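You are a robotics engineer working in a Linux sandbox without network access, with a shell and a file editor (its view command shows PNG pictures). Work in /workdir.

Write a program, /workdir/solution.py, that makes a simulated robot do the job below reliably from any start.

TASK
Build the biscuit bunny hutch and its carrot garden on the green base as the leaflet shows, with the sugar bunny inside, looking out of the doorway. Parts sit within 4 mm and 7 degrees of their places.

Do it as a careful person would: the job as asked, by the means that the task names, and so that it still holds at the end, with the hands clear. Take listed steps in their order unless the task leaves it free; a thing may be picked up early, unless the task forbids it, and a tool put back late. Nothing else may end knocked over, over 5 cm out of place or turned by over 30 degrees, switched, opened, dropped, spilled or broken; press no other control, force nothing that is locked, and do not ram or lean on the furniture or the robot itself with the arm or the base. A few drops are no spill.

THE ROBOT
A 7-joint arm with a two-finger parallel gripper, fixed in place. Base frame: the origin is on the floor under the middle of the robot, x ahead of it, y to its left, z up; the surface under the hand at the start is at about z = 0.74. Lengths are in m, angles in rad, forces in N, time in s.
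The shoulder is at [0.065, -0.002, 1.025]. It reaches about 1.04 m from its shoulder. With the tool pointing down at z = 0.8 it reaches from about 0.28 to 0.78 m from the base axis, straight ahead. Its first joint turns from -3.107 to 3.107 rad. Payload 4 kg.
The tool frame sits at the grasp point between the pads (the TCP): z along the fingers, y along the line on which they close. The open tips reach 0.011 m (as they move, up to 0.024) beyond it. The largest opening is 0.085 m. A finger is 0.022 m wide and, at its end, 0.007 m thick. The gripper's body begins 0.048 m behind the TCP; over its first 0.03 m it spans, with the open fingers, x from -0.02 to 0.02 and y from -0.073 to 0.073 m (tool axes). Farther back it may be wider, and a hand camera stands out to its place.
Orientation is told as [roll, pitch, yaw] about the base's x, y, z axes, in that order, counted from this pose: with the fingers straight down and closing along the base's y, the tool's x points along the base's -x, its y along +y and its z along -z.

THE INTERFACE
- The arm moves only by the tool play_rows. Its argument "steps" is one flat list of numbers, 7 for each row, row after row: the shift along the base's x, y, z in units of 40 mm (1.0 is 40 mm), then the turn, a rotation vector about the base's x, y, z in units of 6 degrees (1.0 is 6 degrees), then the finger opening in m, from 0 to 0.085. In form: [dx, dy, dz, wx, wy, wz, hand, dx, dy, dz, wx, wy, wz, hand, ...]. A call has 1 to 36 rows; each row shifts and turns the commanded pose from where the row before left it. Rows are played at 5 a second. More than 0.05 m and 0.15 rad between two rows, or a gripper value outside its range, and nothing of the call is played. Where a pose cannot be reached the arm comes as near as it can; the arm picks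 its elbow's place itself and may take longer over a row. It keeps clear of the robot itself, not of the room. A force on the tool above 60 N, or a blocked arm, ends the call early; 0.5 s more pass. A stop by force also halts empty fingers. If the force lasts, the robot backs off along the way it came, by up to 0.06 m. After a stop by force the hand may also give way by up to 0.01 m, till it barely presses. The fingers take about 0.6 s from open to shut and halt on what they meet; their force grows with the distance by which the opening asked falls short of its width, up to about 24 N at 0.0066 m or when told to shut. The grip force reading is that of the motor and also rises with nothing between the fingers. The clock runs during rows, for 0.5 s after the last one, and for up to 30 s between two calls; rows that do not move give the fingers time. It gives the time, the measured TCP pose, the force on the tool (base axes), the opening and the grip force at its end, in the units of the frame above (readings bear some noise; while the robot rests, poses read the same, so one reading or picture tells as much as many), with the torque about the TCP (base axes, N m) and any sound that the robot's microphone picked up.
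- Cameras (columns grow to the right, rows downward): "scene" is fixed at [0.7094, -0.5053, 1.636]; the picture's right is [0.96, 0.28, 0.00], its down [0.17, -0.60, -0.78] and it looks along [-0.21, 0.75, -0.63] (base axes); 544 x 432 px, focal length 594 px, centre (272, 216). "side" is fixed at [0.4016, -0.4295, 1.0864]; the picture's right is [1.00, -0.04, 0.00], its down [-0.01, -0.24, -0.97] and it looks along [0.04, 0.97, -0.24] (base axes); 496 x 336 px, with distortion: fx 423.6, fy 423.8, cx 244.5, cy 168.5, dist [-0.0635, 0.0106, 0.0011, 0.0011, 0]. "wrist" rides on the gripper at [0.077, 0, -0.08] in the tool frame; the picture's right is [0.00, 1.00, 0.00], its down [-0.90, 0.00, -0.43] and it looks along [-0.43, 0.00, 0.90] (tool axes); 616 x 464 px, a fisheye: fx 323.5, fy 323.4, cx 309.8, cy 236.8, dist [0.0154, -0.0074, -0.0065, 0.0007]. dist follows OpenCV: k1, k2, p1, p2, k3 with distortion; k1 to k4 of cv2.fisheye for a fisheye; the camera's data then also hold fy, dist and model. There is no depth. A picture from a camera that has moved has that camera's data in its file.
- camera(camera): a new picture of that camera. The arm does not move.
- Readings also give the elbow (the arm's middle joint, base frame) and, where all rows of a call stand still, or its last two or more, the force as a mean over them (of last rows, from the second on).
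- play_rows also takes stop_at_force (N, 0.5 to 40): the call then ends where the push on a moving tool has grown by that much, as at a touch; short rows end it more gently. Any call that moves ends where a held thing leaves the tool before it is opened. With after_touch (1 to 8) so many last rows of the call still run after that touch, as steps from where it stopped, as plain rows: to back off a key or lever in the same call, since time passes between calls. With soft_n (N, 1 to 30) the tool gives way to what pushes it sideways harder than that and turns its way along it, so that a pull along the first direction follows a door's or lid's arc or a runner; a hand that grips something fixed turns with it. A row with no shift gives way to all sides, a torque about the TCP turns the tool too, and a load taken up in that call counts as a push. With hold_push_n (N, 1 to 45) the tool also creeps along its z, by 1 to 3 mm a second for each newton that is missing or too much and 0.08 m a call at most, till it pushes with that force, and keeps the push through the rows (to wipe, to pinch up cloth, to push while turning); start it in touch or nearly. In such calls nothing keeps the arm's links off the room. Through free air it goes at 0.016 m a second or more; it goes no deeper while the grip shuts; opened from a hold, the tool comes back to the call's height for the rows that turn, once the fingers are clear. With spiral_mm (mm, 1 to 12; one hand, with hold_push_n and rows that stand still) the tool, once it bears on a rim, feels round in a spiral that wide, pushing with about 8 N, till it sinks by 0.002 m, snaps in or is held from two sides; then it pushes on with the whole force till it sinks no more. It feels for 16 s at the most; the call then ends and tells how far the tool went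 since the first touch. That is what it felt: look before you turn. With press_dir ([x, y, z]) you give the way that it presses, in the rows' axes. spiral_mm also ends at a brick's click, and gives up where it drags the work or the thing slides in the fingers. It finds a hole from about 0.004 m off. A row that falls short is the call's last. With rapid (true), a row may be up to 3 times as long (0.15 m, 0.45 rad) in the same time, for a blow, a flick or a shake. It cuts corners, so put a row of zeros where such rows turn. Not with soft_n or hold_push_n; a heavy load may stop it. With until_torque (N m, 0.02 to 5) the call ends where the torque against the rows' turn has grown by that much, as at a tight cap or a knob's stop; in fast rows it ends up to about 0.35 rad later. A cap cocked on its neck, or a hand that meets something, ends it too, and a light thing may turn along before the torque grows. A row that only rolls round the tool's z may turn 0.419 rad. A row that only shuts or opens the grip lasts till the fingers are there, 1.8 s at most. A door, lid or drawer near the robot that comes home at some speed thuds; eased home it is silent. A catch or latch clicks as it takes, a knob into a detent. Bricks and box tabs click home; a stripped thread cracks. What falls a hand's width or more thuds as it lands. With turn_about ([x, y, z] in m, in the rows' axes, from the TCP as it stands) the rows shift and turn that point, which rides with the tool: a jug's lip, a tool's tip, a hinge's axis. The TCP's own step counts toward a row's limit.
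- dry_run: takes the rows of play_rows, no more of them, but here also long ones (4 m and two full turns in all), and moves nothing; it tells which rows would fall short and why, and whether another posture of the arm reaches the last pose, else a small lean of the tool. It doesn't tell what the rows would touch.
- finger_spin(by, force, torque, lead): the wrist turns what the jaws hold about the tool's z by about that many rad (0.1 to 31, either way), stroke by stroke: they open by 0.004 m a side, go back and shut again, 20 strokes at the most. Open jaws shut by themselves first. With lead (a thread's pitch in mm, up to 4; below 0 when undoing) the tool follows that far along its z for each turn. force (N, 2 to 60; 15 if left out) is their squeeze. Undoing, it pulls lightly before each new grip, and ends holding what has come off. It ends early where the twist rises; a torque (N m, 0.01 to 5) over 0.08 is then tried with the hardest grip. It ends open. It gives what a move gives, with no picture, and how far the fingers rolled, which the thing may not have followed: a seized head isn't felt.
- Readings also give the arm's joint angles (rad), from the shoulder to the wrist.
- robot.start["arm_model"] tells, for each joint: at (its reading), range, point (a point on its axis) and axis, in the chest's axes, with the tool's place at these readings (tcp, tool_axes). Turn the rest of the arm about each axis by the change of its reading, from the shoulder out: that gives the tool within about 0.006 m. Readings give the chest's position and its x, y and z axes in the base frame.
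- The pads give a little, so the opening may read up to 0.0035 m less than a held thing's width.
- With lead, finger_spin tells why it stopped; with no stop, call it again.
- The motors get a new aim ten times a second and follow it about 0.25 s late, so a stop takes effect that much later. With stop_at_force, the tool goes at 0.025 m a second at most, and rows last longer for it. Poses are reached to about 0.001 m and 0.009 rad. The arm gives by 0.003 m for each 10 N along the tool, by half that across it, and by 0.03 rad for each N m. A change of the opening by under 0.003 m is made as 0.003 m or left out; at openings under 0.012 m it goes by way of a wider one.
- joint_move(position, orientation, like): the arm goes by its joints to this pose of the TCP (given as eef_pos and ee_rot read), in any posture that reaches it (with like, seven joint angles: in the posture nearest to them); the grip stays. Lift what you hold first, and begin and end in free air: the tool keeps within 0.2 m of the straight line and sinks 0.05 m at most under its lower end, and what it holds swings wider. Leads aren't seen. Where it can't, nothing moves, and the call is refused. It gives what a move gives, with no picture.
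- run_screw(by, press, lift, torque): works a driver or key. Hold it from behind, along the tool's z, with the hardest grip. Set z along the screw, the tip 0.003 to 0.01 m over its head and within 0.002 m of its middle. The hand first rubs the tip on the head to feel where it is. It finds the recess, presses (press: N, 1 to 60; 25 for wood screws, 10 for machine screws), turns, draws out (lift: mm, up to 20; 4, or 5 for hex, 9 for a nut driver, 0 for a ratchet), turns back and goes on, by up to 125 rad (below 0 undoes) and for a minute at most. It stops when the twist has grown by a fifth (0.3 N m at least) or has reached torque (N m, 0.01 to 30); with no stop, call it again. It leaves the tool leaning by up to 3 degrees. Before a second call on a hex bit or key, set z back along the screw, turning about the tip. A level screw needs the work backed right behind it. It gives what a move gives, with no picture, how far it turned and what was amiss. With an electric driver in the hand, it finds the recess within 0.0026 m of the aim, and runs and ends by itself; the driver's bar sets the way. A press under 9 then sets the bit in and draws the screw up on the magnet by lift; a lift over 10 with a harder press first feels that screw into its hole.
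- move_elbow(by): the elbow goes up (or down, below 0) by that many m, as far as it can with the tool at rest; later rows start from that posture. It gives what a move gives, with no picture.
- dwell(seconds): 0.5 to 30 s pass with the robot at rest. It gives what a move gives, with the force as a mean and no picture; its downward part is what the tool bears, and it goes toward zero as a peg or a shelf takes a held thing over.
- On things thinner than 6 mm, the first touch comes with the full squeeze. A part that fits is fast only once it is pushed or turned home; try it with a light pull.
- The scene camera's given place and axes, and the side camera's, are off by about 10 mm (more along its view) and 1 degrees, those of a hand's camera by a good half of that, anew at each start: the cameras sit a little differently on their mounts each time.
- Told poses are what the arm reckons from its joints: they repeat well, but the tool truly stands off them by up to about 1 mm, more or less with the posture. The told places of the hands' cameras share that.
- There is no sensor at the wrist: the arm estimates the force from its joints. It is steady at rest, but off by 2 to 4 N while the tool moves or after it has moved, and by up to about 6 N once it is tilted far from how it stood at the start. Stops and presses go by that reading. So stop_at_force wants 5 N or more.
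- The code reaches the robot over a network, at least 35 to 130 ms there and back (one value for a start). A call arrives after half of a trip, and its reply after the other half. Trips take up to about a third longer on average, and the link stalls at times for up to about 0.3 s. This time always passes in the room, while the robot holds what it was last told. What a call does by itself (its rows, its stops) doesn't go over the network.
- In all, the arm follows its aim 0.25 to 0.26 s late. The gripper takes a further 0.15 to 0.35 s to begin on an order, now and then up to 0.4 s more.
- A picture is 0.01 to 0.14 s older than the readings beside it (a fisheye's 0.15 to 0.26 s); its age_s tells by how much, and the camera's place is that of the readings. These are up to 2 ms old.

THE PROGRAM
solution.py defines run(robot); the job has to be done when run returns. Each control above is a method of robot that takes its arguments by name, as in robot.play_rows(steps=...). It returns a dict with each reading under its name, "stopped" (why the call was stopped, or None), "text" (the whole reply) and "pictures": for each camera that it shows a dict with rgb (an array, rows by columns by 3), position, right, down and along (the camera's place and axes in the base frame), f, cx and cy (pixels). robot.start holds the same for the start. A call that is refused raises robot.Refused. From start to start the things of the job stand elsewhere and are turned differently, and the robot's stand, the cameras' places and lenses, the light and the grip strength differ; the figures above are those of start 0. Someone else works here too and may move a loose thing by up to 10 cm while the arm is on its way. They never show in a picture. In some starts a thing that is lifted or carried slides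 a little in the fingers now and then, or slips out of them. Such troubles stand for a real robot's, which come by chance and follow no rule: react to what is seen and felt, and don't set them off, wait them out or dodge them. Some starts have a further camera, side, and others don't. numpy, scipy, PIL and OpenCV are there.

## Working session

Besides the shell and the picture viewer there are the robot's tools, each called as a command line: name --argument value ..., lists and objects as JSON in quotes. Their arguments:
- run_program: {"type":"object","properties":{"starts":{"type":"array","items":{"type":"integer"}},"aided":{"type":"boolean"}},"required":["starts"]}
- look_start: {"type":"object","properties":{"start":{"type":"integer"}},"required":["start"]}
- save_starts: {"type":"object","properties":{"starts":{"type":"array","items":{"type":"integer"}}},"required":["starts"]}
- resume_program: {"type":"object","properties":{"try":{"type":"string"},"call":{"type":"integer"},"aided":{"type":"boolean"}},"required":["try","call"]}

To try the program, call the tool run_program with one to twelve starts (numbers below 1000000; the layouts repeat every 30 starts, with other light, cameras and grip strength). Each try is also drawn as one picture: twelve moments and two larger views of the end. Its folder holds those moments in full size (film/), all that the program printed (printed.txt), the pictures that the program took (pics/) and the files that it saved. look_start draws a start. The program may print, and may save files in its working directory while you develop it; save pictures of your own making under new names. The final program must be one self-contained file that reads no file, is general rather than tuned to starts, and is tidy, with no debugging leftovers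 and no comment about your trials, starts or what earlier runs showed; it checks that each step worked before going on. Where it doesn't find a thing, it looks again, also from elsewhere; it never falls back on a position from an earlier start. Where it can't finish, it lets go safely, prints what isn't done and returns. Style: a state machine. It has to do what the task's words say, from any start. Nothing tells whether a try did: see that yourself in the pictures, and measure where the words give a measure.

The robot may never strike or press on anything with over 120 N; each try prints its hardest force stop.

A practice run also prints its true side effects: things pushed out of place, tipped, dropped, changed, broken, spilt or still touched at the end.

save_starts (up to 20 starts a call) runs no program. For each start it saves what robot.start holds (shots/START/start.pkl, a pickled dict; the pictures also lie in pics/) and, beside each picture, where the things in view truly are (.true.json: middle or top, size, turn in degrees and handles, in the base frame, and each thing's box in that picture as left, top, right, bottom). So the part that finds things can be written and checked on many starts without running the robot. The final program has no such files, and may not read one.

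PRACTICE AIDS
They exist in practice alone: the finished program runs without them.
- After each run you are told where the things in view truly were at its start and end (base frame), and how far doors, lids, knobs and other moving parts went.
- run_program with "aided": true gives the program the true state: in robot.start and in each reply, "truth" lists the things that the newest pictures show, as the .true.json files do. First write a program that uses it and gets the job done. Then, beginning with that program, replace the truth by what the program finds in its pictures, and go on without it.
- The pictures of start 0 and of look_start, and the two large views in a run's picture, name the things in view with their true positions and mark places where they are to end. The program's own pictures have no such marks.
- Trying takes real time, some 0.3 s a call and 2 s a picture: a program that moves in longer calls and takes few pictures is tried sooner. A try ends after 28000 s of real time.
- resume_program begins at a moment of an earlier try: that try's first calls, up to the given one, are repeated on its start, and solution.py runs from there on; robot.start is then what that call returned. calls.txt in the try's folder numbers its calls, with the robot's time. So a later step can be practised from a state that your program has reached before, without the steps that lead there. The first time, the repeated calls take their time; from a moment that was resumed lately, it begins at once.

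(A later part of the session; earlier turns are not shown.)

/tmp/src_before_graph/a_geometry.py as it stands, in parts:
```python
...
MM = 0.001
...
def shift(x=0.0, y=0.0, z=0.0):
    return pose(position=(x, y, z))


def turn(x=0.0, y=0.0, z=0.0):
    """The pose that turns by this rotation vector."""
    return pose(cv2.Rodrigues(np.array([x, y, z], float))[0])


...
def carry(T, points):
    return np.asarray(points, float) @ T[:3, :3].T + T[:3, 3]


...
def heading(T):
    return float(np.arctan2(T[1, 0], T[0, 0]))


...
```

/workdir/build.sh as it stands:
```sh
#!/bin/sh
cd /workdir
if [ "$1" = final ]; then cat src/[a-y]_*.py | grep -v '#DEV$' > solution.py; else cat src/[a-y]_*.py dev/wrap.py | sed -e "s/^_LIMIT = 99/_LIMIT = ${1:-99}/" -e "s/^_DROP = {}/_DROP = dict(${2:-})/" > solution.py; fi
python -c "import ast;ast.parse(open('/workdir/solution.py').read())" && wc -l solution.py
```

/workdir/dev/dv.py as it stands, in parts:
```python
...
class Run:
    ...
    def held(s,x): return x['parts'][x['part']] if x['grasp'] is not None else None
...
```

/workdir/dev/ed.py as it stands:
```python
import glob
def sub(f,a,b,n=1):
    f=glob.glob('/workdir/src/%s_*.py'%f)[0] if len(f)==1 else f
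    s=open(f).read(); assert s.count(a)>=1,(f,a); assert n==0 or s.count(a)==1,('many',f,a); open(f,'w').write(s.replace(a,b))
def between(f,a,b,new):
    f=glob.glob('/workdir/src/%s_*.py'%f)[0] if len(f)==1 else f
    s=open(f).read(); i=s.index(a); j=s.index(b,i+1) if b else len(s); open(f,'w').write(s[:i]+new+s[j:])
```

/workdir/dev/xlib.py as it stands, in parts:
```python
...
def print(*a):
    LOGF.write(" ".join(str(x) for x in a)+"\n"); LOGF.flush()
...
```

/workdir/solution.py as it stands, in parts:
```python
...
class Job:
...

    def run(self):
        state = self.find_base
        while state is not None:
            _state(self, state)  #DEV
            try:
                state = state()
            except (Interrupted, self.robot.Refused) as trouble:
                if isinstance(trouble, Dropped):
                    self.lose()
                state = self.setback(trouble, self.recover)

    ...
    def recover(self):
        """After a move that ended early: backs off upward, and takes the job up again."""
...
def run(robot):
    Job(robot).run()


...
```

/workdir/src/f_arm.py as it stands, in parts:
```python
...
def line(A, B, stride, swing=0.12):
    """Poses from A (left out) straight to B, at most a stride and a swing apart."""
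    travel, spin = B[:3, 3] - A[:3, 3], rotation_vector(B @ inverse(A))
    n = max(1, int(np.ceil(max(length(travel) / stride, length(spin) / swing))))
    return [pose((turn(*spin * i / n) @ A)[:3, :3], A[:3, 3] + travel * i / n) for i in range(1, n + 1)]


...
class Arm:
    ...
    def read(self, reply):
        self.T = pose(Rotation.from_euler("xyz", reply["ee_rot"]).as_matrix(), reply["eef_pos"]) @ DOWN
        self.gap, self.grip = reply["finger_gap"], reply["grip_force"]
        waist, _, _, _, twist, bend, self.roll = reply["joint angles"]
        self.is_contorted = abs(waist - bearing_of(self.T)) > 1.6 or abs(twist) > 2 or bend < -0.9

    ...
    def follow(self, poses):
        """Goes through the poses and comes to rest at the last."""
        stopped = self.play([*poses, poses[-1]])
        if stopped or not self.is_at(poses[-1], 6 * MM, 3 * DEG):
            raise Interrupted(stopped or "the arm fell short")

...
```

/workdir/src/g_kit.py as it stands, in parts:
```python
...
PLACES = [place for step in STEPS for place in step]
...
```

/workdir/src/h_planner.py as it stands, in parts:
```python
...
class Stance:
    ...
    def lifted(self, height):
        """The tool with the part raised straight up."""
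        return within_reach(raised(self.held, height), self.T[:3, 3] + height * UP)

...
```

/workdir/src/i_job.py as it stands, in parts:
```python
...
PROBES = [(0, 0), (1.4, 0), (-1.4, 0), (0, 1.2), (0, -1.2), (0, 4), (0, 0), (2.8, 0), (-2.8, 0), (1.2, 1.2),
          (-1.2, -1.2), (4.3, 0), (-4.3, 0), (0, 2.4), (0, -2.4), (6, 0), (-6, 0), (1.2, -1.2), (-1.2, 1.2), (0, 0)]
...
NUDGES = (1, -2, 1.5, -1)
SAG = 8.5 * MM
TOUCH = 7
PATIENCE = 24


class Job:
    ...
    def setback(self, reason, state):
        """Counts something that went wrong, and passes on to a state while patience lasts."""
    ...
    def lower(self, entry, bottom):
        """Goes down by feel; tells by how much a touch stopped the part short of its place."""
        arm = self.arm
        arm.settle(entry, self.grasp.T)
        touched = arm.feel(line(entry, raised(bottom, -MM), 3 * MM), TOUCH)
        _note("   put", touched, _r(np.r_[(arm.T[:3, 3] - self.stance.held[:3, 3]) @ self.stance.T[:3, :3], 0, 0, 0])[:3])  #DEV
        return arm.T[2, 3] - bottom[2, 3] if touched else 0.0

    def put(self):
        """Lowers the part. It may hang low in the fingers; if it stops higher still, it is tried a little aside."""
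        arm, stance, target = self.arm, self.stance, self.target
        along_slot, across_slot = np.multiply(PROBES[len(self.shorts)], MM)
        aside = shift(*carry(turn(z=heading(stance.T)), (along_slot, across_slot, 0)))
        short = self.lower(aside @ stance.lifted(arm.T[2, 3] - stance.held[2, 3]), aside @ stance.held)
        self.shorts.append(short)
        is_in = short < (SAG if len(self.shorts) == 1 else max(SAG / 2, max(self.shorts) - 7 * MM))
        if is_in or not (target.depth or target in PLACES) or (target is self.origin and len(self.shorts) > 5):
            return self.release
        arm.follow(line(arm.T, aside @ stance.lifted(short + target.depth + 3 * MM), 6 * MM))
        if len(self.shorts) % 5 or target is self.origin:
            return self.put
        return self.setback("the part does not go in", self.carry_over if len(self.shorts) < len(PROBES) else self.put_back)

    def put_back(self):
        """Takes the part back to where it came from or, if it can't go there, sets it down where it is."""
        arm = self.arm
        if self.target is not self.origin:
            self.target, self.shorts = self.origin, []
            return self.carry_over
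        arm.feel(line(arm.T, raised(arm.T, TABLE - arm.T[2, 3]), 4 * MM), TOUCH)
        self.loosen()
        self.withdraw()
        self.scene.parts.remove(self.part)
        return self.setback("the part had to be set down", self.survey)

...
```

```bash
cd /workdir && export OMP_NUM_THREADS=1 && cat > /tmp/e.py <<'E'
exec(open('/workdir/dev/ed.py').read())
between('i','    def put(self):','    def put_back(','''    def put(self):
        """Lowers the part. If it stops short it is tried a little aside.

        It may also have slid down in the fingers: then it is in where it goes a good deal deeper than elsewhere.
        """
        arm, stance, target, shorts = self.arm, self.stance, self.target, self.shorts
        was_in = len(shorts) > 1 and shorts[-1] == max(shorts) > min(shorts) + RIM
        along_slot, across_slot = np.multiply(PROBES[np.argmin(shorts) if was_in else len(shorts)], MM)
        aside = shift(*carry(turn(z=heading(stance.T)), (along_slot, across_slot, 0)))
        short = self.lower(aside @ stance.lifted(arm.T[2, 3] - stance.held[2, 3]), aside @ stance.held)
        shorts.append(short)
        is_in = short < (SAG if len(shorts) == 1 else max(SAG / 2, max(shorts) - RIM))
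        if is_in or not (target.depth or target in PLACES) or (target is self.origin and len(shorts) > 5):
            return self.release
        arm.follow(line(arm.T, aside @ stance.lifted(short + target.depth + 3 * MM), 6 * MM))
        if len(shorts) % 5 or target is self.origin:
            return self.put
        return self.setback("the part does not go in", self.carry_over if len(shorts) < len(PROBES) else self.put_back)

''')
sub('i','''SAG = 8.5 * MM
TOUCH = 7
PATIENCE = 24
''','''# How low a part may hang in the fingers unnoticed, and how much deeper than on the rim it goes in a slot at least
SAG, RIM = 8.5 * MM, 7 * MM
# The force (N) that counts as a touch, and the number of setbacks that the job puts up with
TOUCH, PATIENCE = 7, 24
''')
E
python /tmp/e.py; cat src/a_geometry.py src/c_vision.py
```

```text
"""Builds the biscuit bunny hutch and its carrot garden.

The parts are known by their shapes. The wrist camera finds them by fitting those shapes to the
edges in its pictures: on the table, in the fingers and in their places. A small planner picks
grasps and ways that keep the hand clear of everything else, and a state machine takes the
leaflet's steps in order, checking each one before it goes on.
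"""
import itertools
from functools import cached_property, lru_cache

import cv2
import numpy as np
from scipy import ndimage
from scipy.spatial import ConvexHull
from scipy.spatial.transform import Rotation

MM = 0.001
DEG = np.pi / 180
MM_DEG = np.array([MM, MM, MM, DEG, DEG, DEG])
UP = np.array([0.0, 0.0, 1.0])


# ---------------------------------------------------------------------------------------------
# Poses: 4 x 4 matrices
# ---------------------------------------------------------------------------------------------

def unit(v):
    v = np.asarray(v, float)
    return v / np.maximum(np.linalg.norm(v, axis=-1, keepdims=True), 1e-12)


def length(v):
    return float(np.linalg.norm(v))


def wrap(angle):
    return (angle + np.pi) % (2 * np.pi) - np.pi


def pose(rotation=np.eye(3), position=(0.0, 0.0, 0.0)):
    T = np.eye(4)
    T[:3, :3], T[:3, 3] = rotation, position
    return T


def shift(x=0.0, y=0.0, z=0.0):
    return pose(position=(x, y, z))


def turn(x=0.0, y=0.0, z=0.0):
    """The pose that turns by this rotation vector."""
    return pose(cv2.Rodrigues(np.array([x, y, z], float))[0])


def inverse(T):
    return pose(T[:3, :3].T, -T[:3, :3].T @ T[:3, 3])


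def carry(T, points):
    return np.asarray(points, float) @ T[:3, :3].T + T[:3, 3]


def rotation_vector(R):
    return Rotation.from_matrix(R[:3, :3]).as_rotvec()


def nudged(T, step):
    """T shifted by step[:3] and turned about its own origin by step[3:], both in its own axes."""
    return T @ shift(*step[:3]) @ turn(*step[3:])


def offset(A, B):
    """The step for which nudged(A, step) is B."""
    D = inverse(A) @ B
    return np.r_[D[:3, 3], rotation_vector(D)]


def turned_about(T, point, vector):
    """T turned by a rotation vector about a point, both in the outer frame."""
    return shift(*point) @ turn(*vector) @ shift(*-np.asarray(point)) @ T


def upright_on(axis):
    """A rotation whose z is the given axis."""
    side = np.cross(UP, axis)
    return turn(*unit(side if length(side) > 1e-9 else (1, 0, 0)) * np.arctan2(length(side), axis[2]))


def heading(T):
    return float(np.arctan2(T[1, 0], T[0, 0]))


def tilt(T):
    return float(np.arccos(np.clip(T[2, 2], -1, 1)))


# ---------------------------------------------------------------------------------------------
# Shapes: unions of convex solids, with sampled edges
# ---------------------------------------------------------------------------------------------

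class Solid:
    """The convex hull of some points, given in mm, and its colour."""

    def __init__(self, points, colour):
        self.hull = ConvexHull(np.asarray(points, float) * MM)
        self.points = self.hull.points[self.hull.vertices]
        self.colour = colour
        planes = self.hull.equations
        planes = planes[np.unique(planes.round(5), axis=0, return_index=True)[1]]
        self.normals, self.levels = planes[:, :3], planes[:, 3]
        self.middle = (self.points.min(0) + self.points.max(0)) / 2
        self.radius = np.linalg.norm(self.points - self.middle, axis=1).max()

    def distance(self, points):
        """Signed distance to the surface; short of the true one off edges and corners."""
        return (points @ self.normals.T + self.levels).max(-1)

    def entry(self, eye, rays):
        """How far each unit ray runs from the eye till it enters the solid; inf if it misses."""
        found = np.full(len(rays), np.inf)
        to = self.middle - eye
        near = np.flatnonzero(to @ to - (rays @ to) ** 2 < self.radius ** 2)
        if len(near):
            slope = rays[near] @ self.normals.T
            t = -(self.normals @ eye + self.levels) / np.where(np.abs(slope) < 1e-9, 1e-9, slope)
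            enter = np.where(slope <= -1e-9, t, -np.inf).max(1)
            leave = np.where(slope > -1e-9, t, np.inf).min(1)
            found[near] = np.where((enter < leave) & (enter > 0), enter, np.inf)
        return found

    def edge_samples(self, spacing):
        """Rows of point, piece of edge, and the normals of the two faces that meet there."""
        hull, rows = self.hull, []
        for face, neighbours in enumerate(hull.neighbors):
            for k, other in enumerate(neighbours):
                normals = hull.equations[[face, other], :3]
                if other > face and normals[0] @ normals[1] < 0.99999:
                    a, b = hull.points[np.delete(hull.simplices[face], k)]
                    n = max(1, round(length(b - a) / spacing))
                    rows += [[a + (b - a) * (i + 0.5) / n, (b - a) / n, *normals] for i in range(n)]
        return np.array(rows)


class Marks:
    """Closed outlines on a level face, between a colour outside them and another within."""

    def __init__(self, outlines, level, outside, within, spacing):
        rows = []
        for outline in outlines:
            corners = np.c_[np.asarray(outline, float), np.full(len(outline), level)] * MM
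            for a, b in zip(corners, np.roll(corners, -1, 0)):
                n = max(1, round(length(b - a) / spacing))
                rows += [[a + (b - a) * (i + 0.5) / n, (b - a) / n] for i in range(n)]
        self.points, self.pieces = np.array(rows).transpose(1, 0, 2)
        self.outside, self.within = outside, within


class Shape:
    """A rigid thing made of convex solids; a flat one is ground that other things rest on."""

    def __init__(self, solids, marks=None, spacing=2 * MM, creases=True, flat=False):
        self.solids, self.marks, self.creases, self.spacing, self.flat = solids, marks, creases, spacing, flat
        self.corners = np.vstack([s.points for s in solids])
        self.low, self.high = self.corners.min(0), self.corners.max(0)
        self.middle = (self.low + self.high) / 2
        self.radius = np.linalg.norm(self.corners - self.middle, axis=1).max()
        self.colours = np.array([s.colour for s in solids], "U8")
        self.planes = np.vstack([np.c_[s.normals, s.levels] for s in solids])
        self.first_planes = np.cumsum([0] + [len(s.levels) for s in solids[:-1]])

    @cached_property
    def edges(self):
        """Samples of the edges that lie on the outside, and the solid that each belongs to."""
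        rows, owners = [], []
        for i, solid in enumerate(self.solids):
            samples = solid.edge_samples(self.spacing)
            for other in self.solids:
                if other is not solid:
                    samples = samples[other.distance(samples[:, 0]) > 0.05 * MM]
            rows.append(samples)
            owners.append(np.full(len(samples), i))
        return (*np.vstack(rows).transpose(1, 0, 2), np.concatenate(owners))

    @cached_property
    def frame(self):
        """Points along all edges: two shapes touch only if those of one enter the other."""
        return np.vstack([self.corners] + [s.edge_samples(self.spacing)[:, 0] for s in self.solids])

    def entry(self, eye, rays):
        """For each ray, how far it runs to the shape and which solid it meets."""
        runs = np.array([s.entry(eye, rays) for s in self.solids])
        return runs.min(0), runs.argmin(0)

    def distance(self, points):
        beyond = self.planes[:, :3] @ points.T + self.planes[:, 3:]
        return np.maximum.reduceat(beyond, self.first_planes).min(0)

    def gap_to(self, points, most):
        """The distance of the nearest of the points, if it is under a limit."""
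        points = points[((points > self.low - most) & (points < self.high + most)).all(1)]
        return min(most, self.distance(points).min()) if len(points) else most


def clearance(bodies, obstacles, most=0.03):
    """The least gap between two groups of things, each thing a shape with its pose."""
    for a, A in bodies:
        middle = carry(A, a.middle)
        for b, B in obstacles:
            local = (middle - B[:3, 3]) @ B[:3, :3]
            if length(local - np.clip(local, b.low, b.high)) - a.radius < most:
                relative = inverse(B) @ A
                most = b.gap_to(carry(relative, a.frame), most)
                most = a.gap_to(carry(inverse(relative), b.frame), most)
                if most < 0:
                    return most
    return most


def rectangle(x, y, width, depth):
    return [(x + i * width / 2, y + j * depth / 2) for i, j in ((-1, -1), (1, -1), (1, 1), (-1, 1))]


def circle(x, y, radius, sides=20):
    angles = (np.arange(sides) + 0.5) * 2 * np.pi / sides
    return np.c_[x + radius * np.cos(angles), y + radius * np.sin(angles)]


def rounded(width, depth, radius):
    return [(x + np.sign(x) * (width / 2 - radius), y + np.sign(y) * (depth / 2 - radius))
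            for x, y in circle(0, 0, radius, 12)]


def box(xs, ys, zs):
    return list(itertools.product(xs, ys, zs))


def slab(outline, bottom, top):
    return [(x, y, z) for x, y in outline for z in (bottom, top)]


def panel(outline, thickness):
    return [(x, y, z) for x, z in outline for y in (-thickness / 2, thickness / 2)]


def lathe(profile, sides=20):
    return [(x, y, z) for radius, z in profile for x, y in circle(0, 0, radius, sides)]


def egg(middle, radii, rings=7, sides=14):
    angles = (np.arange(rings) + 0.5) * np.pi / rings
    return np.array(lathe(zip(np.sin(angles), np.cos(angles)), sides)) * 1.02 * radii + middle


def mirrored(outline):
    """An outline and its mirror image."""
    return [outline, [(-x, z) for x, z in outline]]


# ---------------------------------------------------------------------------------------------
# Pictures and the fitting of shapes to their edges
# ---------------------------------------------------------------------------------------------

class View:
    """One picture with its camera, and the things that stand right before it: the hand and its load."""

    def __init__(self, picture, white=None, hand=()):
        axes = np.array([picture["right"], picture["down"], picture["along"]], float).T
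        u, _, vt = np.linalg.svd(axes)
        self.told = pose(u @ vt, picture["position"])
        self.T = self.told
        self.focal = np.array([picture["f"], picture.get("fy", picture["f"])], float)
        self.centre = np.array([picture["cx"], picture["cy"]], float)
        self.fisheye = picture.get("model") == "fisheye"
        self.dist = np.array(picture.get("dist", np.zeros(5)), float)
        self.hand = list(hand)
        self.image = cv2.GaussianBlur(np.asarray(picture["rgb"], np.float32), (0, 0), 0.6)
        self.size, self.white = np.array(self.image.shape[1::-1]), np.ones(3)
        self.balance(white_of(self.image) if white is None else white)

    def balance(self, white):
        """Takes out the colour cast that shows in white things, and evens the brightness."""
        image, self.white = self.image * (self.white / white).astype(np.float32), white
        self.image = image / np.float32(np.percentile(image[::4, ::4].mean(2), 92))

    @property
    def eye(self):
        return self.T[:3, 3]

    def project(self, points):
        X = (points - self.eye) @ self.T[:3, :3]
        k = self.dist
        if self.fisheye:
            r = np.maximum(np.hypot(X[..., 0], X[..., 1]), 1e-12)
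            t = np.minimum(np.arctan2(r, X[..., 2]), 1.5)
            t2 = t * t
            scale = t * (1 + t2 * (k[0] + t2 * (k[1] + t2 * (k[2] + t2 * k[3])))) / r
        else:
            z = np.maximum(X[..., 2], 1e-3)
            r2 = np.minimum((X[..., 0] ** 2 + X[..., 1] ** 2) / z ** 2, 1.0)
            scale = (1 + r2 * (k[0] + r2 * (k[1] + r2 * k[4]))) / z
        return X[..., :2] * scale[..., None] * self.focal + self.centre

    def rays(self, pixels):
        q = (np.asarray(pixels, float) - self.centre) / self.focal
        bent = np.maximum(np.linalg.norm(q, axis=-1), 1e-9)
        k, t = self.dist, bent
        for _ in range(5):
            t2 = t * t
            rest = k[2] + t2 * k[3] if self.fisheye else k[4]
            t = bent / (1 + t2 * (k[0] + t2 * (k[1] + t2 * rest)))
        angle = t if self.fisheye else np.arctan(t)
        local = np.concatenate([q * (np.sin(angle) / bent)[..., None], np.cos(angle)[..., None]], -1)
        return local @ self.T[:3, :3].T

    def holds(self, pixels, border=3):
        inside = ((pixels > border) & (pixels < self.size - 1 - border)).all(-1)
        if self.fisheye:
            inside &= np.linalg.norm((pixels - self.centre) / self.focal, axis=-1) < 1.02
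        return inside

    def sample(self, pixels, image=None):
        """The picture's values at an array of pixels of any shape."""
        image = self.image if image is None else image
        flat = np.asarray(pixels, np.float32).reshape(-1, 2)
        padded = np.zeros((len(flat) // 1024 * 1024 + 1024, 2), np.float32)
        padded[:len(flat)] = flat
        values = cv2.remap(image, padded.reshape(-1, 1024, 2), None, cv2.INTER_LINEAR)
        return values.reshape(len(padded), -1)[:len(flat)].reshape(pixels.shape[:-1] + image.shape[2:])

    @cached_property
    def unblocked(self):
        """An image that is 1 where the picture shows the room, and not the fingers or the lens's rim."""
        columns, rows = self.size // 4
        pixels = np.stack(np.meshgrid(np.arange(columns), np.arange(rows)), -1).reshape(-1, 2) * 4 + 1.5
        free = self.holds(pixels) & ~hidden(self.eye, self.eye + self.rays(pixels), self.hand)
        free = cv2.erode(free.reshape(rows, columns).astype(np.float32), np.ones((3, 3)))
        return cv2.resize(free, tuple(self.size), interpolation=cv2.INTER_NEAREST)

    def apart_from(self, things):
        """The same, with 0 also where these things show."""
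        free = self.unblocked.copy()
        for shape, T in things:
            for solid in shape.solids:
                pixels = self.project(carry(T, solid.points))
                if self.holds(pixels).any():
                    cv2.fillConvexPoly(free, cv2.convexHull(pixels.round().astype(np.int32)), 0)
        return cv2.erode(free, np.ones((3, 3))) if things else free


def white_of(image):
    """The colour of white things in a picture, scaled to a mean of one."""
    pixels = image[::3, ::3].reshape(-1, 3)
    top = pixels.max(1)
    pale = pixels[(top - pixels.min(1) < 0.4 * top) & (top < 250)]
    bright = pale[pale.sum(1) >= np.percentile(pale.sum(1), 85)]
    white = np.median(bright, 0)
    return white / white.mean()


def hue_of(rgb):
    """Two measures of colour that hardly depend on brightness: red and blue against green."""
    logs = np.log(np.maximum(rgb, 0) + 0.04)
    return logs[..., 0] - logs[..., 1], logs[..., 2] - logs[..., 1]


def likeness(rgb, colour):
    """0 to 1: how well pixels agree with a named colour."""
    brightness = rgb.mean(-1)
    if colour == "coloured":
        return 1 - np.maximum(likeness(rgb, "wood"), likeness(rgb, "white"))
    if colour == "dark":
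        return np.clip((0.6 - brightness) / 0.25, 0, 1)
    (red, blue), (red_spread, blue_spread), dimmest = COLOURS[colour]
    a, b = hue_of(rgb)
    off = ((a - red) / red_spread) ** 2 + ((b - blue) / blue_spread) ** 2
    return np.clip(2 * brightness / dimmest - 1, 0, 1) / (1 + off ** 2)


def hidden(eye, points, things, slack=1 * MM):
    """Which of the points lie behind one of the things, each a shape with its pose."""
    reach = np.linalg.norm(points - eye, axis=1)
    rays = (points - eye) / reach[:, None]
    covered = np.zeros(len(points), bool)
    for shape, T in things:
        to = carry(T, shape.middle) - eye
        near = ~covered & (to @ to - (rays @ to) ** 2 < shape.radius ** 2)
        if near.any():
            runs = shape.entry(carry(inverse(T), eye), rays[near] @ T[:3, :3])[0]
            covered[near] = runs < reach[near] - slack
    return covered


class Outline:
    """The edges of a shape that a view should show: points, outward normals and colours."""

    def __init__(self, shape, T, view, others=()):
        eye = carry(inverse(T), view.eye)
        points, pieces, first, second, owners = shape.edges
        rays = unit(points - eye)
        a, b = (first * rays).sum(1), (second * rays).sum(1)
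        rim = a * b < 0
        keep = rim | (shape.creases & (a < -0.05) & (b < -0.05) & ((first * second).sum(1) < 0.75))
        normals = np.where(rim[:, None], first * np.abs(b)[:, None] + second * np.abs(a)[:, None],
                           np.cross(pieces, rays))
        points, pieces, owners, rim, normals = (x[keep] for x in (points, pieces, owners, rim, unit(normals)))
        inner = shape.colours[owners]
        outer = np.where(rim, "any", inner)
        if len(shape.solids) > 1:
            depth = np.linalg.norm(points - eye, axis=1)
            aside = normals * depth[:, None] / view.focal[0] * 0.8
            runs, met = shape.entry(eye, unit(np.vstack([points - aside, points + aside]) - eye))
            (runs_in, runs_out), (met_in, met_out) = runs.reshape(2, -1), met.reshape(2, -1)
            inner = shape.colours[met_in]
            outer = np.where(np.isfinite(runs_out), shape.colours[met_out], "any")
            own_in, own_out = (met_in == owners) & np.isfinite(runs_in), (met_out == owners) & np.isfinite(runs_out)
            keep = (own_in | (own_out & (np.abs(runs_in - depth) < 2 * MM))) & (own_out | (runs_out > depth - 2 * MM))
            keep &= (inner != outer) | (own_in & np.where(rim, runs_out > depth + 4 * MM, own_out))
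            points, pieces, normals, inner, outer = (x[keep] for x in (points, pieces, normals, inner, outer))
        marks = shape.marks
        if marks is not None and eye[2] > marks.points[0, 2]:
            keep = ~hidden(eye, marks.points, [(shape, pose())])
            points = np.vstack([points, marks.points[keep]])
            pieces = np.vstack([pieces, marks.pieces[keep]])
            normals = np.vstack([normals, unit(np.cross(marks.pieces, marks.points - eye))[keep]])
            inner = np.r_[inner, np.full(keep.sum(), marks.outside)]
            outer = np.r_[outer, np.full(keep.sum(), marks.within)]
        span = np.linalg.norm(np.cross(pieces, unit(points - eye)), axis=1)
        points, normals = carry(T, points), normals @ T[:3, :3].T
        pixel = np.linalg.norm(points - view.eye, axis=1) / view.focal[0]
        keep = view.holds(view.project(points))
        for side in (-2, 2):
            keep[keep] = ~hidden(view.eye, (points + side * normals * pixel[:, None])[keep],
                                 [*others, *view.hand], 2.5 * MM)
        self.points, self.normals, self.pixel = points[keep], normals[keep], pixel[keep]
        self.inner, self.outer = inner[keep], outer[keep]
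        self.span = (span / pixel)[keep]
        self.view = view

    def evidence(self, reach):
        """Along each normal, pixel by pixel: how much it looks like this edge, and the contrast."""
        steps = np.arange(-reach - 2, reach + 3)
        across = self.points[:, None] + self.normals[:, None] * (self.pixel[:, None] * steps)[..., None]
        rgb = self.view.sample(self.view.project(across))
        contrast = np.linalg.norm(rgb[:, 2:] - rgb[:, :-2], axis=-1)
        before, after = rgb[:, :-4], rgb[:, 4:]
        score = contrast[:, 1:-1] / (rgb[:, 2:-2].mean(-1) + 0.15)
        score = score ** 2 / (score ** 2 + 0.09 ** 2)
        for inner, outer in set(zip(self.inner, self.outer)):
            rows = (self.inner == inner) & (self.outer == outer)
            agree = likeness(before[rows], inner)
            if outer == "hollow":
                light = before[rows].mean(-1)
                agree *= (light / np.maximum.accumulate(light + 1e-6, 1)) ** 3
                agree *= np.clip(4 * (1 - after[rows].mean(-1) / (light + 1e-6)), 0, 1)
            elif inner == "pink":
                # The icing has white lines on it; its edge is where no more of it follows.
                agree *= 1 - 0.9 * np.maximum.accumulate(likeness(after[rows], inner)[:, ::-1], 1)[:, ::-1]
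            elif outer == "any":
                agree *= 1 - 0.6 * likeness(after[rows], inner)
            elif outer == inner:
                agree *= 0.7 * likeness(after[rows], inner)
            else:
                agree *= 0.3 + 0.7 * likeness(after[rows], outer)
            score[rows] *= agree
        peak = (contrast[:, 1:-1] >= contrast[:, :-2]) & (contrast[:, 1:-1] > contrast[:, 2:])
        return score * peak, contrast

    def measure(self, reach):
        """How many pixels outward the picture has each edge point, and how surely."""
        score, contrast = self.evidence(reach)
        steps = np.arange(-reach, reach + 1)
        best = (score * np.exp(-0.5 * (steps / (0.8 * reach)) ** 2)).argmax(1)
        rows = np.arange(len(best))
        low, mid, high = (contrast[rows, best + i] for i in range(3))
        between = np.clip(0.5 * (high - low) / np.maximum(2 * mid - low - high, 1e-6), -0.5, 0.5)
        return steps[best] + between, score[rows, best]

    def slopes(self, T):
        """How each edge point moves outward, in pixels, as pose T is nudged."""
        normals = self.normals @ T[:3, :3]
        return np.c_[normals, np.cross(carry(inverse(T), self.points), normals)] / self.pixel[:, None]


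def robust_step(slopes, misses, weights, stiffness, pull, scale):
    """The step that best explains the misses, against a prior; also how well it is pinned down."""
    step = np.zeros(slopes.shape[1])
    for width in scale * np.array([2.0, 1.4, 1.0, 1.0]):
        trust = weights / (1 + ((misses - slopes @ step) / width) ** 2) ** 2
        information = slopes.T @ (slopes * trust[:, None]) + stiffness
        step = np.linalg.solve(information, slopes.T @ (trust * misses) + stiffness @ pull)
    return step, information


def weight_of(outline, sure, reach):
    return sure * np.minimum(outline.span, 6) / 6 / max(1.0, reach / 3) ** 2


def agreement(shape, T, views, others=()):
    """The share of the shape's outline that the views bear out, and that outline's length in px.

    A short outline counts for less, as it may agree by chance.
    """
    borne = total = 0.0
    for view in views:
        outline = Outline(shape, T, view, others)
        if len(outline.span):
            misses, sure = outline.measure(2)
            borne += (outline.span * sure * np.exp(-0.5 * (misses / 1.3) ** 2)).sum()
            total += outline.span.sum()
    return borne / (total + 25), total


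def fit(shape, T, views, spread, others=(), reaches=(10, 6, 4, 3, 2), pivot=None):
    """The pose near T at which the shape's edges lie on those in the views.

    spread says how far it may be from T, along and about the axes of a pivot (its own if none).
    """
    prior = T
    lever = pose() if pivot is None else inverse(pivot) @ T
    lift = np.kron(np.eye(2), lever[:3, :3])
    lift[:3, 3:] = np.cross(lever[:3, 3], lever[:3, :3], axis=0)
    stiffness = lift.T @ np.diag(1 / np.asarray(spread, float) ** 2) @ lift
    for reach in reaches:
        rows = []
        for view in views:
            outline = Outline(shape, T, view, others)
            if len(outline.span):
                misses, sure = outline.measure(reach)
                rows.append(np.c_[outline.slopes(T), misses, weight_of(outline, sure, reach)])
        if not rows:
            break
        rows = np.vstack(rows)
        step, _ = robust_step(rows[:, :6], rows[:, 6], rows[:, 7], stiffness, offset(T, prior),
                              max(1.0, reach / 2.5))
        T = nudged(T, step)
    return T


def calibrate(T, views, reaches=(16, 16, 10, 6, 4, 3, 2, 2)):
    """Finds, from views of the base, its pose and how the camera truly sits on its mount."""
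    prior, mount = T, pose()
    spread = np.r_[0.05, 0.05, 1 * MM, 0.1 * DEG, 0.1 * DEG, 0.3, 8 * MM, 8 * MM, 20 * MM, [1 * DEG] * 3,
                   ([0.3 * MM] * 3 + [0.02 * DEG] * 3) * len(views)]
    wobble = [pose() for _ in views]
    for reach in reaches:
        rows = []
        for i, view in enumerate(views):
            view.T = view.told @ mount @ wobble[i]
            outline = Outline(BASE, T, view)
            if len(outline.span):
                misses, sure = outline.measure(reach)
                slopes = np.zeros((len(misses), len(spread)))
                slopes[:, :6] = outline.slopes(T)
                slopes[:, 6:12] = slopes[:, 12 + 6 * i:18 + 6 * i] = -outline.slopes(view.T)
                rows.append(np.c_[slopes, misses, weight_of(outline, sure, reach)])
        rows = np.vstack(rows)
        pull = np.concatenate([offset(T, prior)] + [offset(W, pose()) for W in [mount, *wobble]])
        step, _ = robust_step(rows[:, :-2], rows[:, -2], rows[:, -1], np.diag(1 / spread ** 2), pull,
                              max(1.0, reach / 2.5))
        T, mount = nudged(T, step[:6]), nudged(mount, step[6:12])
        wobble = [nudged(W, step[12 + 6 * i:18 + 6 * i]) for i, W in enumerate(wobble)]
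    for view, W in zip(views, wobble):
        view.T = view.told @ mount @ W
    return T, mount
```

```bash
cd /workdir && export OMP_NUM_THREADS=1 && cat > /tmp/e.py <<'E'
exec(open('/workdir/dev/ed.py').read())
sub('a','''edges in its pictures: on the table, in the fingers and in their places. A small planner picks
grasps and ways that keep the hand clear of everything else, and a state machine takes the
leaflet's steps in order, checking each one before it goes on.''','''edges in its pictures, on the table and in their places. A small planner picks grasps and ways
that keep the hand clear of everything else, and a state machine takes the leaflet's steps in
order, checking each one before it goes on.''')
sub('i','''            except (Interrupted, self.robot.Refused) as trouble:
''','''            except (Interrupted, self.robot.Refused, ValueError) as trouble:
''')
sub('i','''    def run(self):
        state = self.find_base
''','''    def run(self):
        """Goes from state to state. A move that fails, or pictures that yield no fit, lead to recover."""
        state = self.find_base
''')
E
python /tmp/e.py; ./build.sh final; grep -n "_note\|_state\|DEV\|_seen\|_plan(\|_stock(\|_off(\|recognise.log" solution.py | grep -v take_stock; awk 'length>120' solution.py | wc -l; awk '{ if (length>m) m=length } END {print m}' solution.py; ls runs/023_start259; python - <<'E'
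import ast,re
s=open('/workdir/solution.py').read(); t=ast.parse(s)
names=set()
for n in ast.walk(t):
    if isinstance(n,(ast.FunctionDef,ast.ClassDef)): names.add(n.name)
for n in t.body:
    if isinstance(n,ast.Assign):
        for x in ast.walk(n.targets[0]):
            if isinstance(x,ast.Name): names.add(x.id)
print('unused',[n for n in names if len(re.findall(r'\b%s\b'%n,s))<2])
attrs=set(re.findall(r'self\.(\w+)',s)); print('attrs once',[a for a in attrs if len(re.findall(r'\b%s\b'%a,s))<2])
import builtins,symtable
top=symtable.symtable(s,'s','exec'); G={x.get_name() for x in top.get_symbols() if x.is_assigned() or x.is_imported() or x.is_namespace()}
def walk(tb):
    for x in tb.get_symbols():
        if x.is_global() and x.is_referenced() and x.get_name() not in G and not hasattr(builtins,x.get_name()): print('undefined',x.get_name(),tb.get_name())
    for c in tb.get_children(): walk(c)
walk(top)
E
```

```text
2365 solution.py
1300:    def back_off(self, height, force):
2345:        arm.back_off(0.04, 2 * TOUCH)
34
132
calls.pkl
calls.txt
dev.txt
film
film.png
pics
printed.txt
solution.py
unused []
attrs once []
```

```bash
cd /workdir && for f in src/*.py; do grep -v '#DEV$' $f | awk -v f=$(basename $f | cut -c1) 'length>120{print f "|" $0}'; done
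```

```text
b|              Solid(lathe([(7.4, 7.4), (7.4, 19.2), (5.9, 21.9), (2.5, 23.3)], 16), "lime")], spacing=2.5 * MM, creases=False)
b|BOTTLE = Shape([Solid(lathe([(17, 0), (17, 62)], 12), "coloured"), Solid(lathe([(17, 62), (17, 72), (4, 102)], 12), "white")],
e|                ground[lies_within(carry(self.plan.frame, np.dstack([cells, ground + MM])), [(shape, T)])] = shape.high[2]
e|        return sorted((entry for entry in found if not lies_within(kind.centre(entry[1]), known)), key=lambda entry: -entry[0])
e|            return max((fitted, 0.85 * share), super().refine(upright, views, others, PLUMB), key=lambda found: found[1])
e|    WINDOW = [(x, z) for x in (-12, 0, 12) for z in range(27, 47, 3)] + [(x, z) for x in range(-9, 10, 3) for z in (25.3, 47.4)]
e|        return [shift(*across * side * 21 * MM - UP * 6 * MM) @ turned_about(T, T[:3, 3], UP * yaw * DEG) @ shift(z=slid * MM)
e|        other = fit(self.shape, turned_about(fitted, carry(fitted, (0, 0, 17.5 * MM)), UP * np.pi), views, LOOSE, others, (4, 3, 2))
e|            return np.array([shift(x, y) for x in steps for y in steps])[:, None] @ [turn(z=yaw * DEG) for yaw in range(0, 360, 10)]
e|        pixels = view.project(np.einsum("nij,kj->nki", poses[:, :3, :3], np.multiply(points, MM)) + poses[:, None, :3, 3])
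e|        return score / 2 + share + kind.telltale(T, views) - sum(length(kind.centre(T) - spot) < 25 * MM for spot in refuted) / 8
g|PANEL_FALLS = [(90, ROUND), (90, ROUND, -12)] + [(lean, ROUND, 0, spin) for lean in (75, 55, 35, 10) for spin in (0, 90, 180, 270)]
g|                   + edge_grasps([(0, 0, z) for z in (32, 44, 16)], 57.5) + end_grasps((0, -12, 12, -23, 23), 59.2), WallKind)
g|FENCES = panel_kind("sugar fence", FENCE, 3, grasps((0, 0, 27), 7, 4, (7, 4), PITCHES) + corner_grasps(27, 26, 7, (45, 35, 60, 90))
g|                  grasps((0, 0, 15), 14.7, 2.4, (6,), (45, 25, 8), [(0, 0.5)], True, turn(z=spin * DEG) @ turn(y=-90 * DEG))]
g|                     [(0, [0]), (88, ROUND), (60, ROUND)], (5, 5, 3, 1, 1, 0.1), 0.1, 0.25, [(30, ROUND), (115, ROUND)], ALL_TURNS,
g|                    [(0, [0]), (90, ROUND), (65, ROUND)], (6, 6, 2, 1, 1, 15), 0.3, 0.13, [(35, ROUND), (110, ROUND)], [pose()],
g|OUT_OF_BOUNDS = [(block((-700, -455), (-400, 400), (0, 800)), pose()), (block((-600, 800), (255, 500), (0, 800)), pose()),
g|UNSEEN = [(block((-400, 600), (-260, 250), (0, 100)), pose()), (LEAFLET, shift(-0.05, 0.08)), (LEAFLET, shift(0.07, 0.08))]
g|        return [(BASE, self.base), *self.fixtures] + [(ROOF, self.goal(part.place)) if part.place in ROOF_STEP else part.thing
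g|            seen = share > kind.least and (1.5 * last > kind.least or extent < 60) and kind.is_evident(T, part.views, share)
g|            if part.place is not None and part.kind not in covered and agreement(*part.thing, views, self.things(part))[1] > 200:
g|        fits = [(T, 1.2 * share)] + [kind.refine(start, part.views, others) for start in [part.T, *kind.near_misses(goal)]]
g|            base = max((spot_base(view, self.base[:3, 3], 0.3, 3 * MM) for view in views[:4]), key=lambda found: found[0])[1]
g|                found = recognise(volume, kind, count, views, self.things(load), crowd, hints, self.refuted[kind], fallen)
h|            stance.held, stance.loose, stance.clear = (within_reach(move @ T) for T in (self.held, self.loose, self.clear))
h|                    best = min(best, (stance, stance.cost + stance.crowding(self.obstacles)), key=lambda entry: entry[1])
h|    """The best stance for taking a part from one stop to another, and the whole cost; None if none is under the limit."""
h|        if other.place is None and plan_route(scene.without(other), part, place)[0] and plan_route(scene, other, None)[0]:
h|    for rise, inward, pace in itertools.product((0, 0.03, 0.06, 0.1, 0.15, 0.2), (0, 0.07), ((0, 1), (0, 0.3), (0.7, 1))):
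h|        A, B = (within_reach(shift(*-inward * unit([*T[:2, 3], 0]) + UP * (top + rise - T[2, 3])) @ T) for T in (start, goal))
h|    poses = (looking_at(point, ray_toward(bearing, slant), bearing, distance + more) for more in np.arange(0, 0.16, 0.03))
i|        self.part, self.place, self.stance = best_pair(scene, parts, [place for place in step if not scene.part_at(place)])
i|            self.go(within_reach(shift(*carry(self.scene.base, (0, -0.2, 0.26))) @ turn(z=heading(self.arm.T @ DOWN)) @ DOWN))
```

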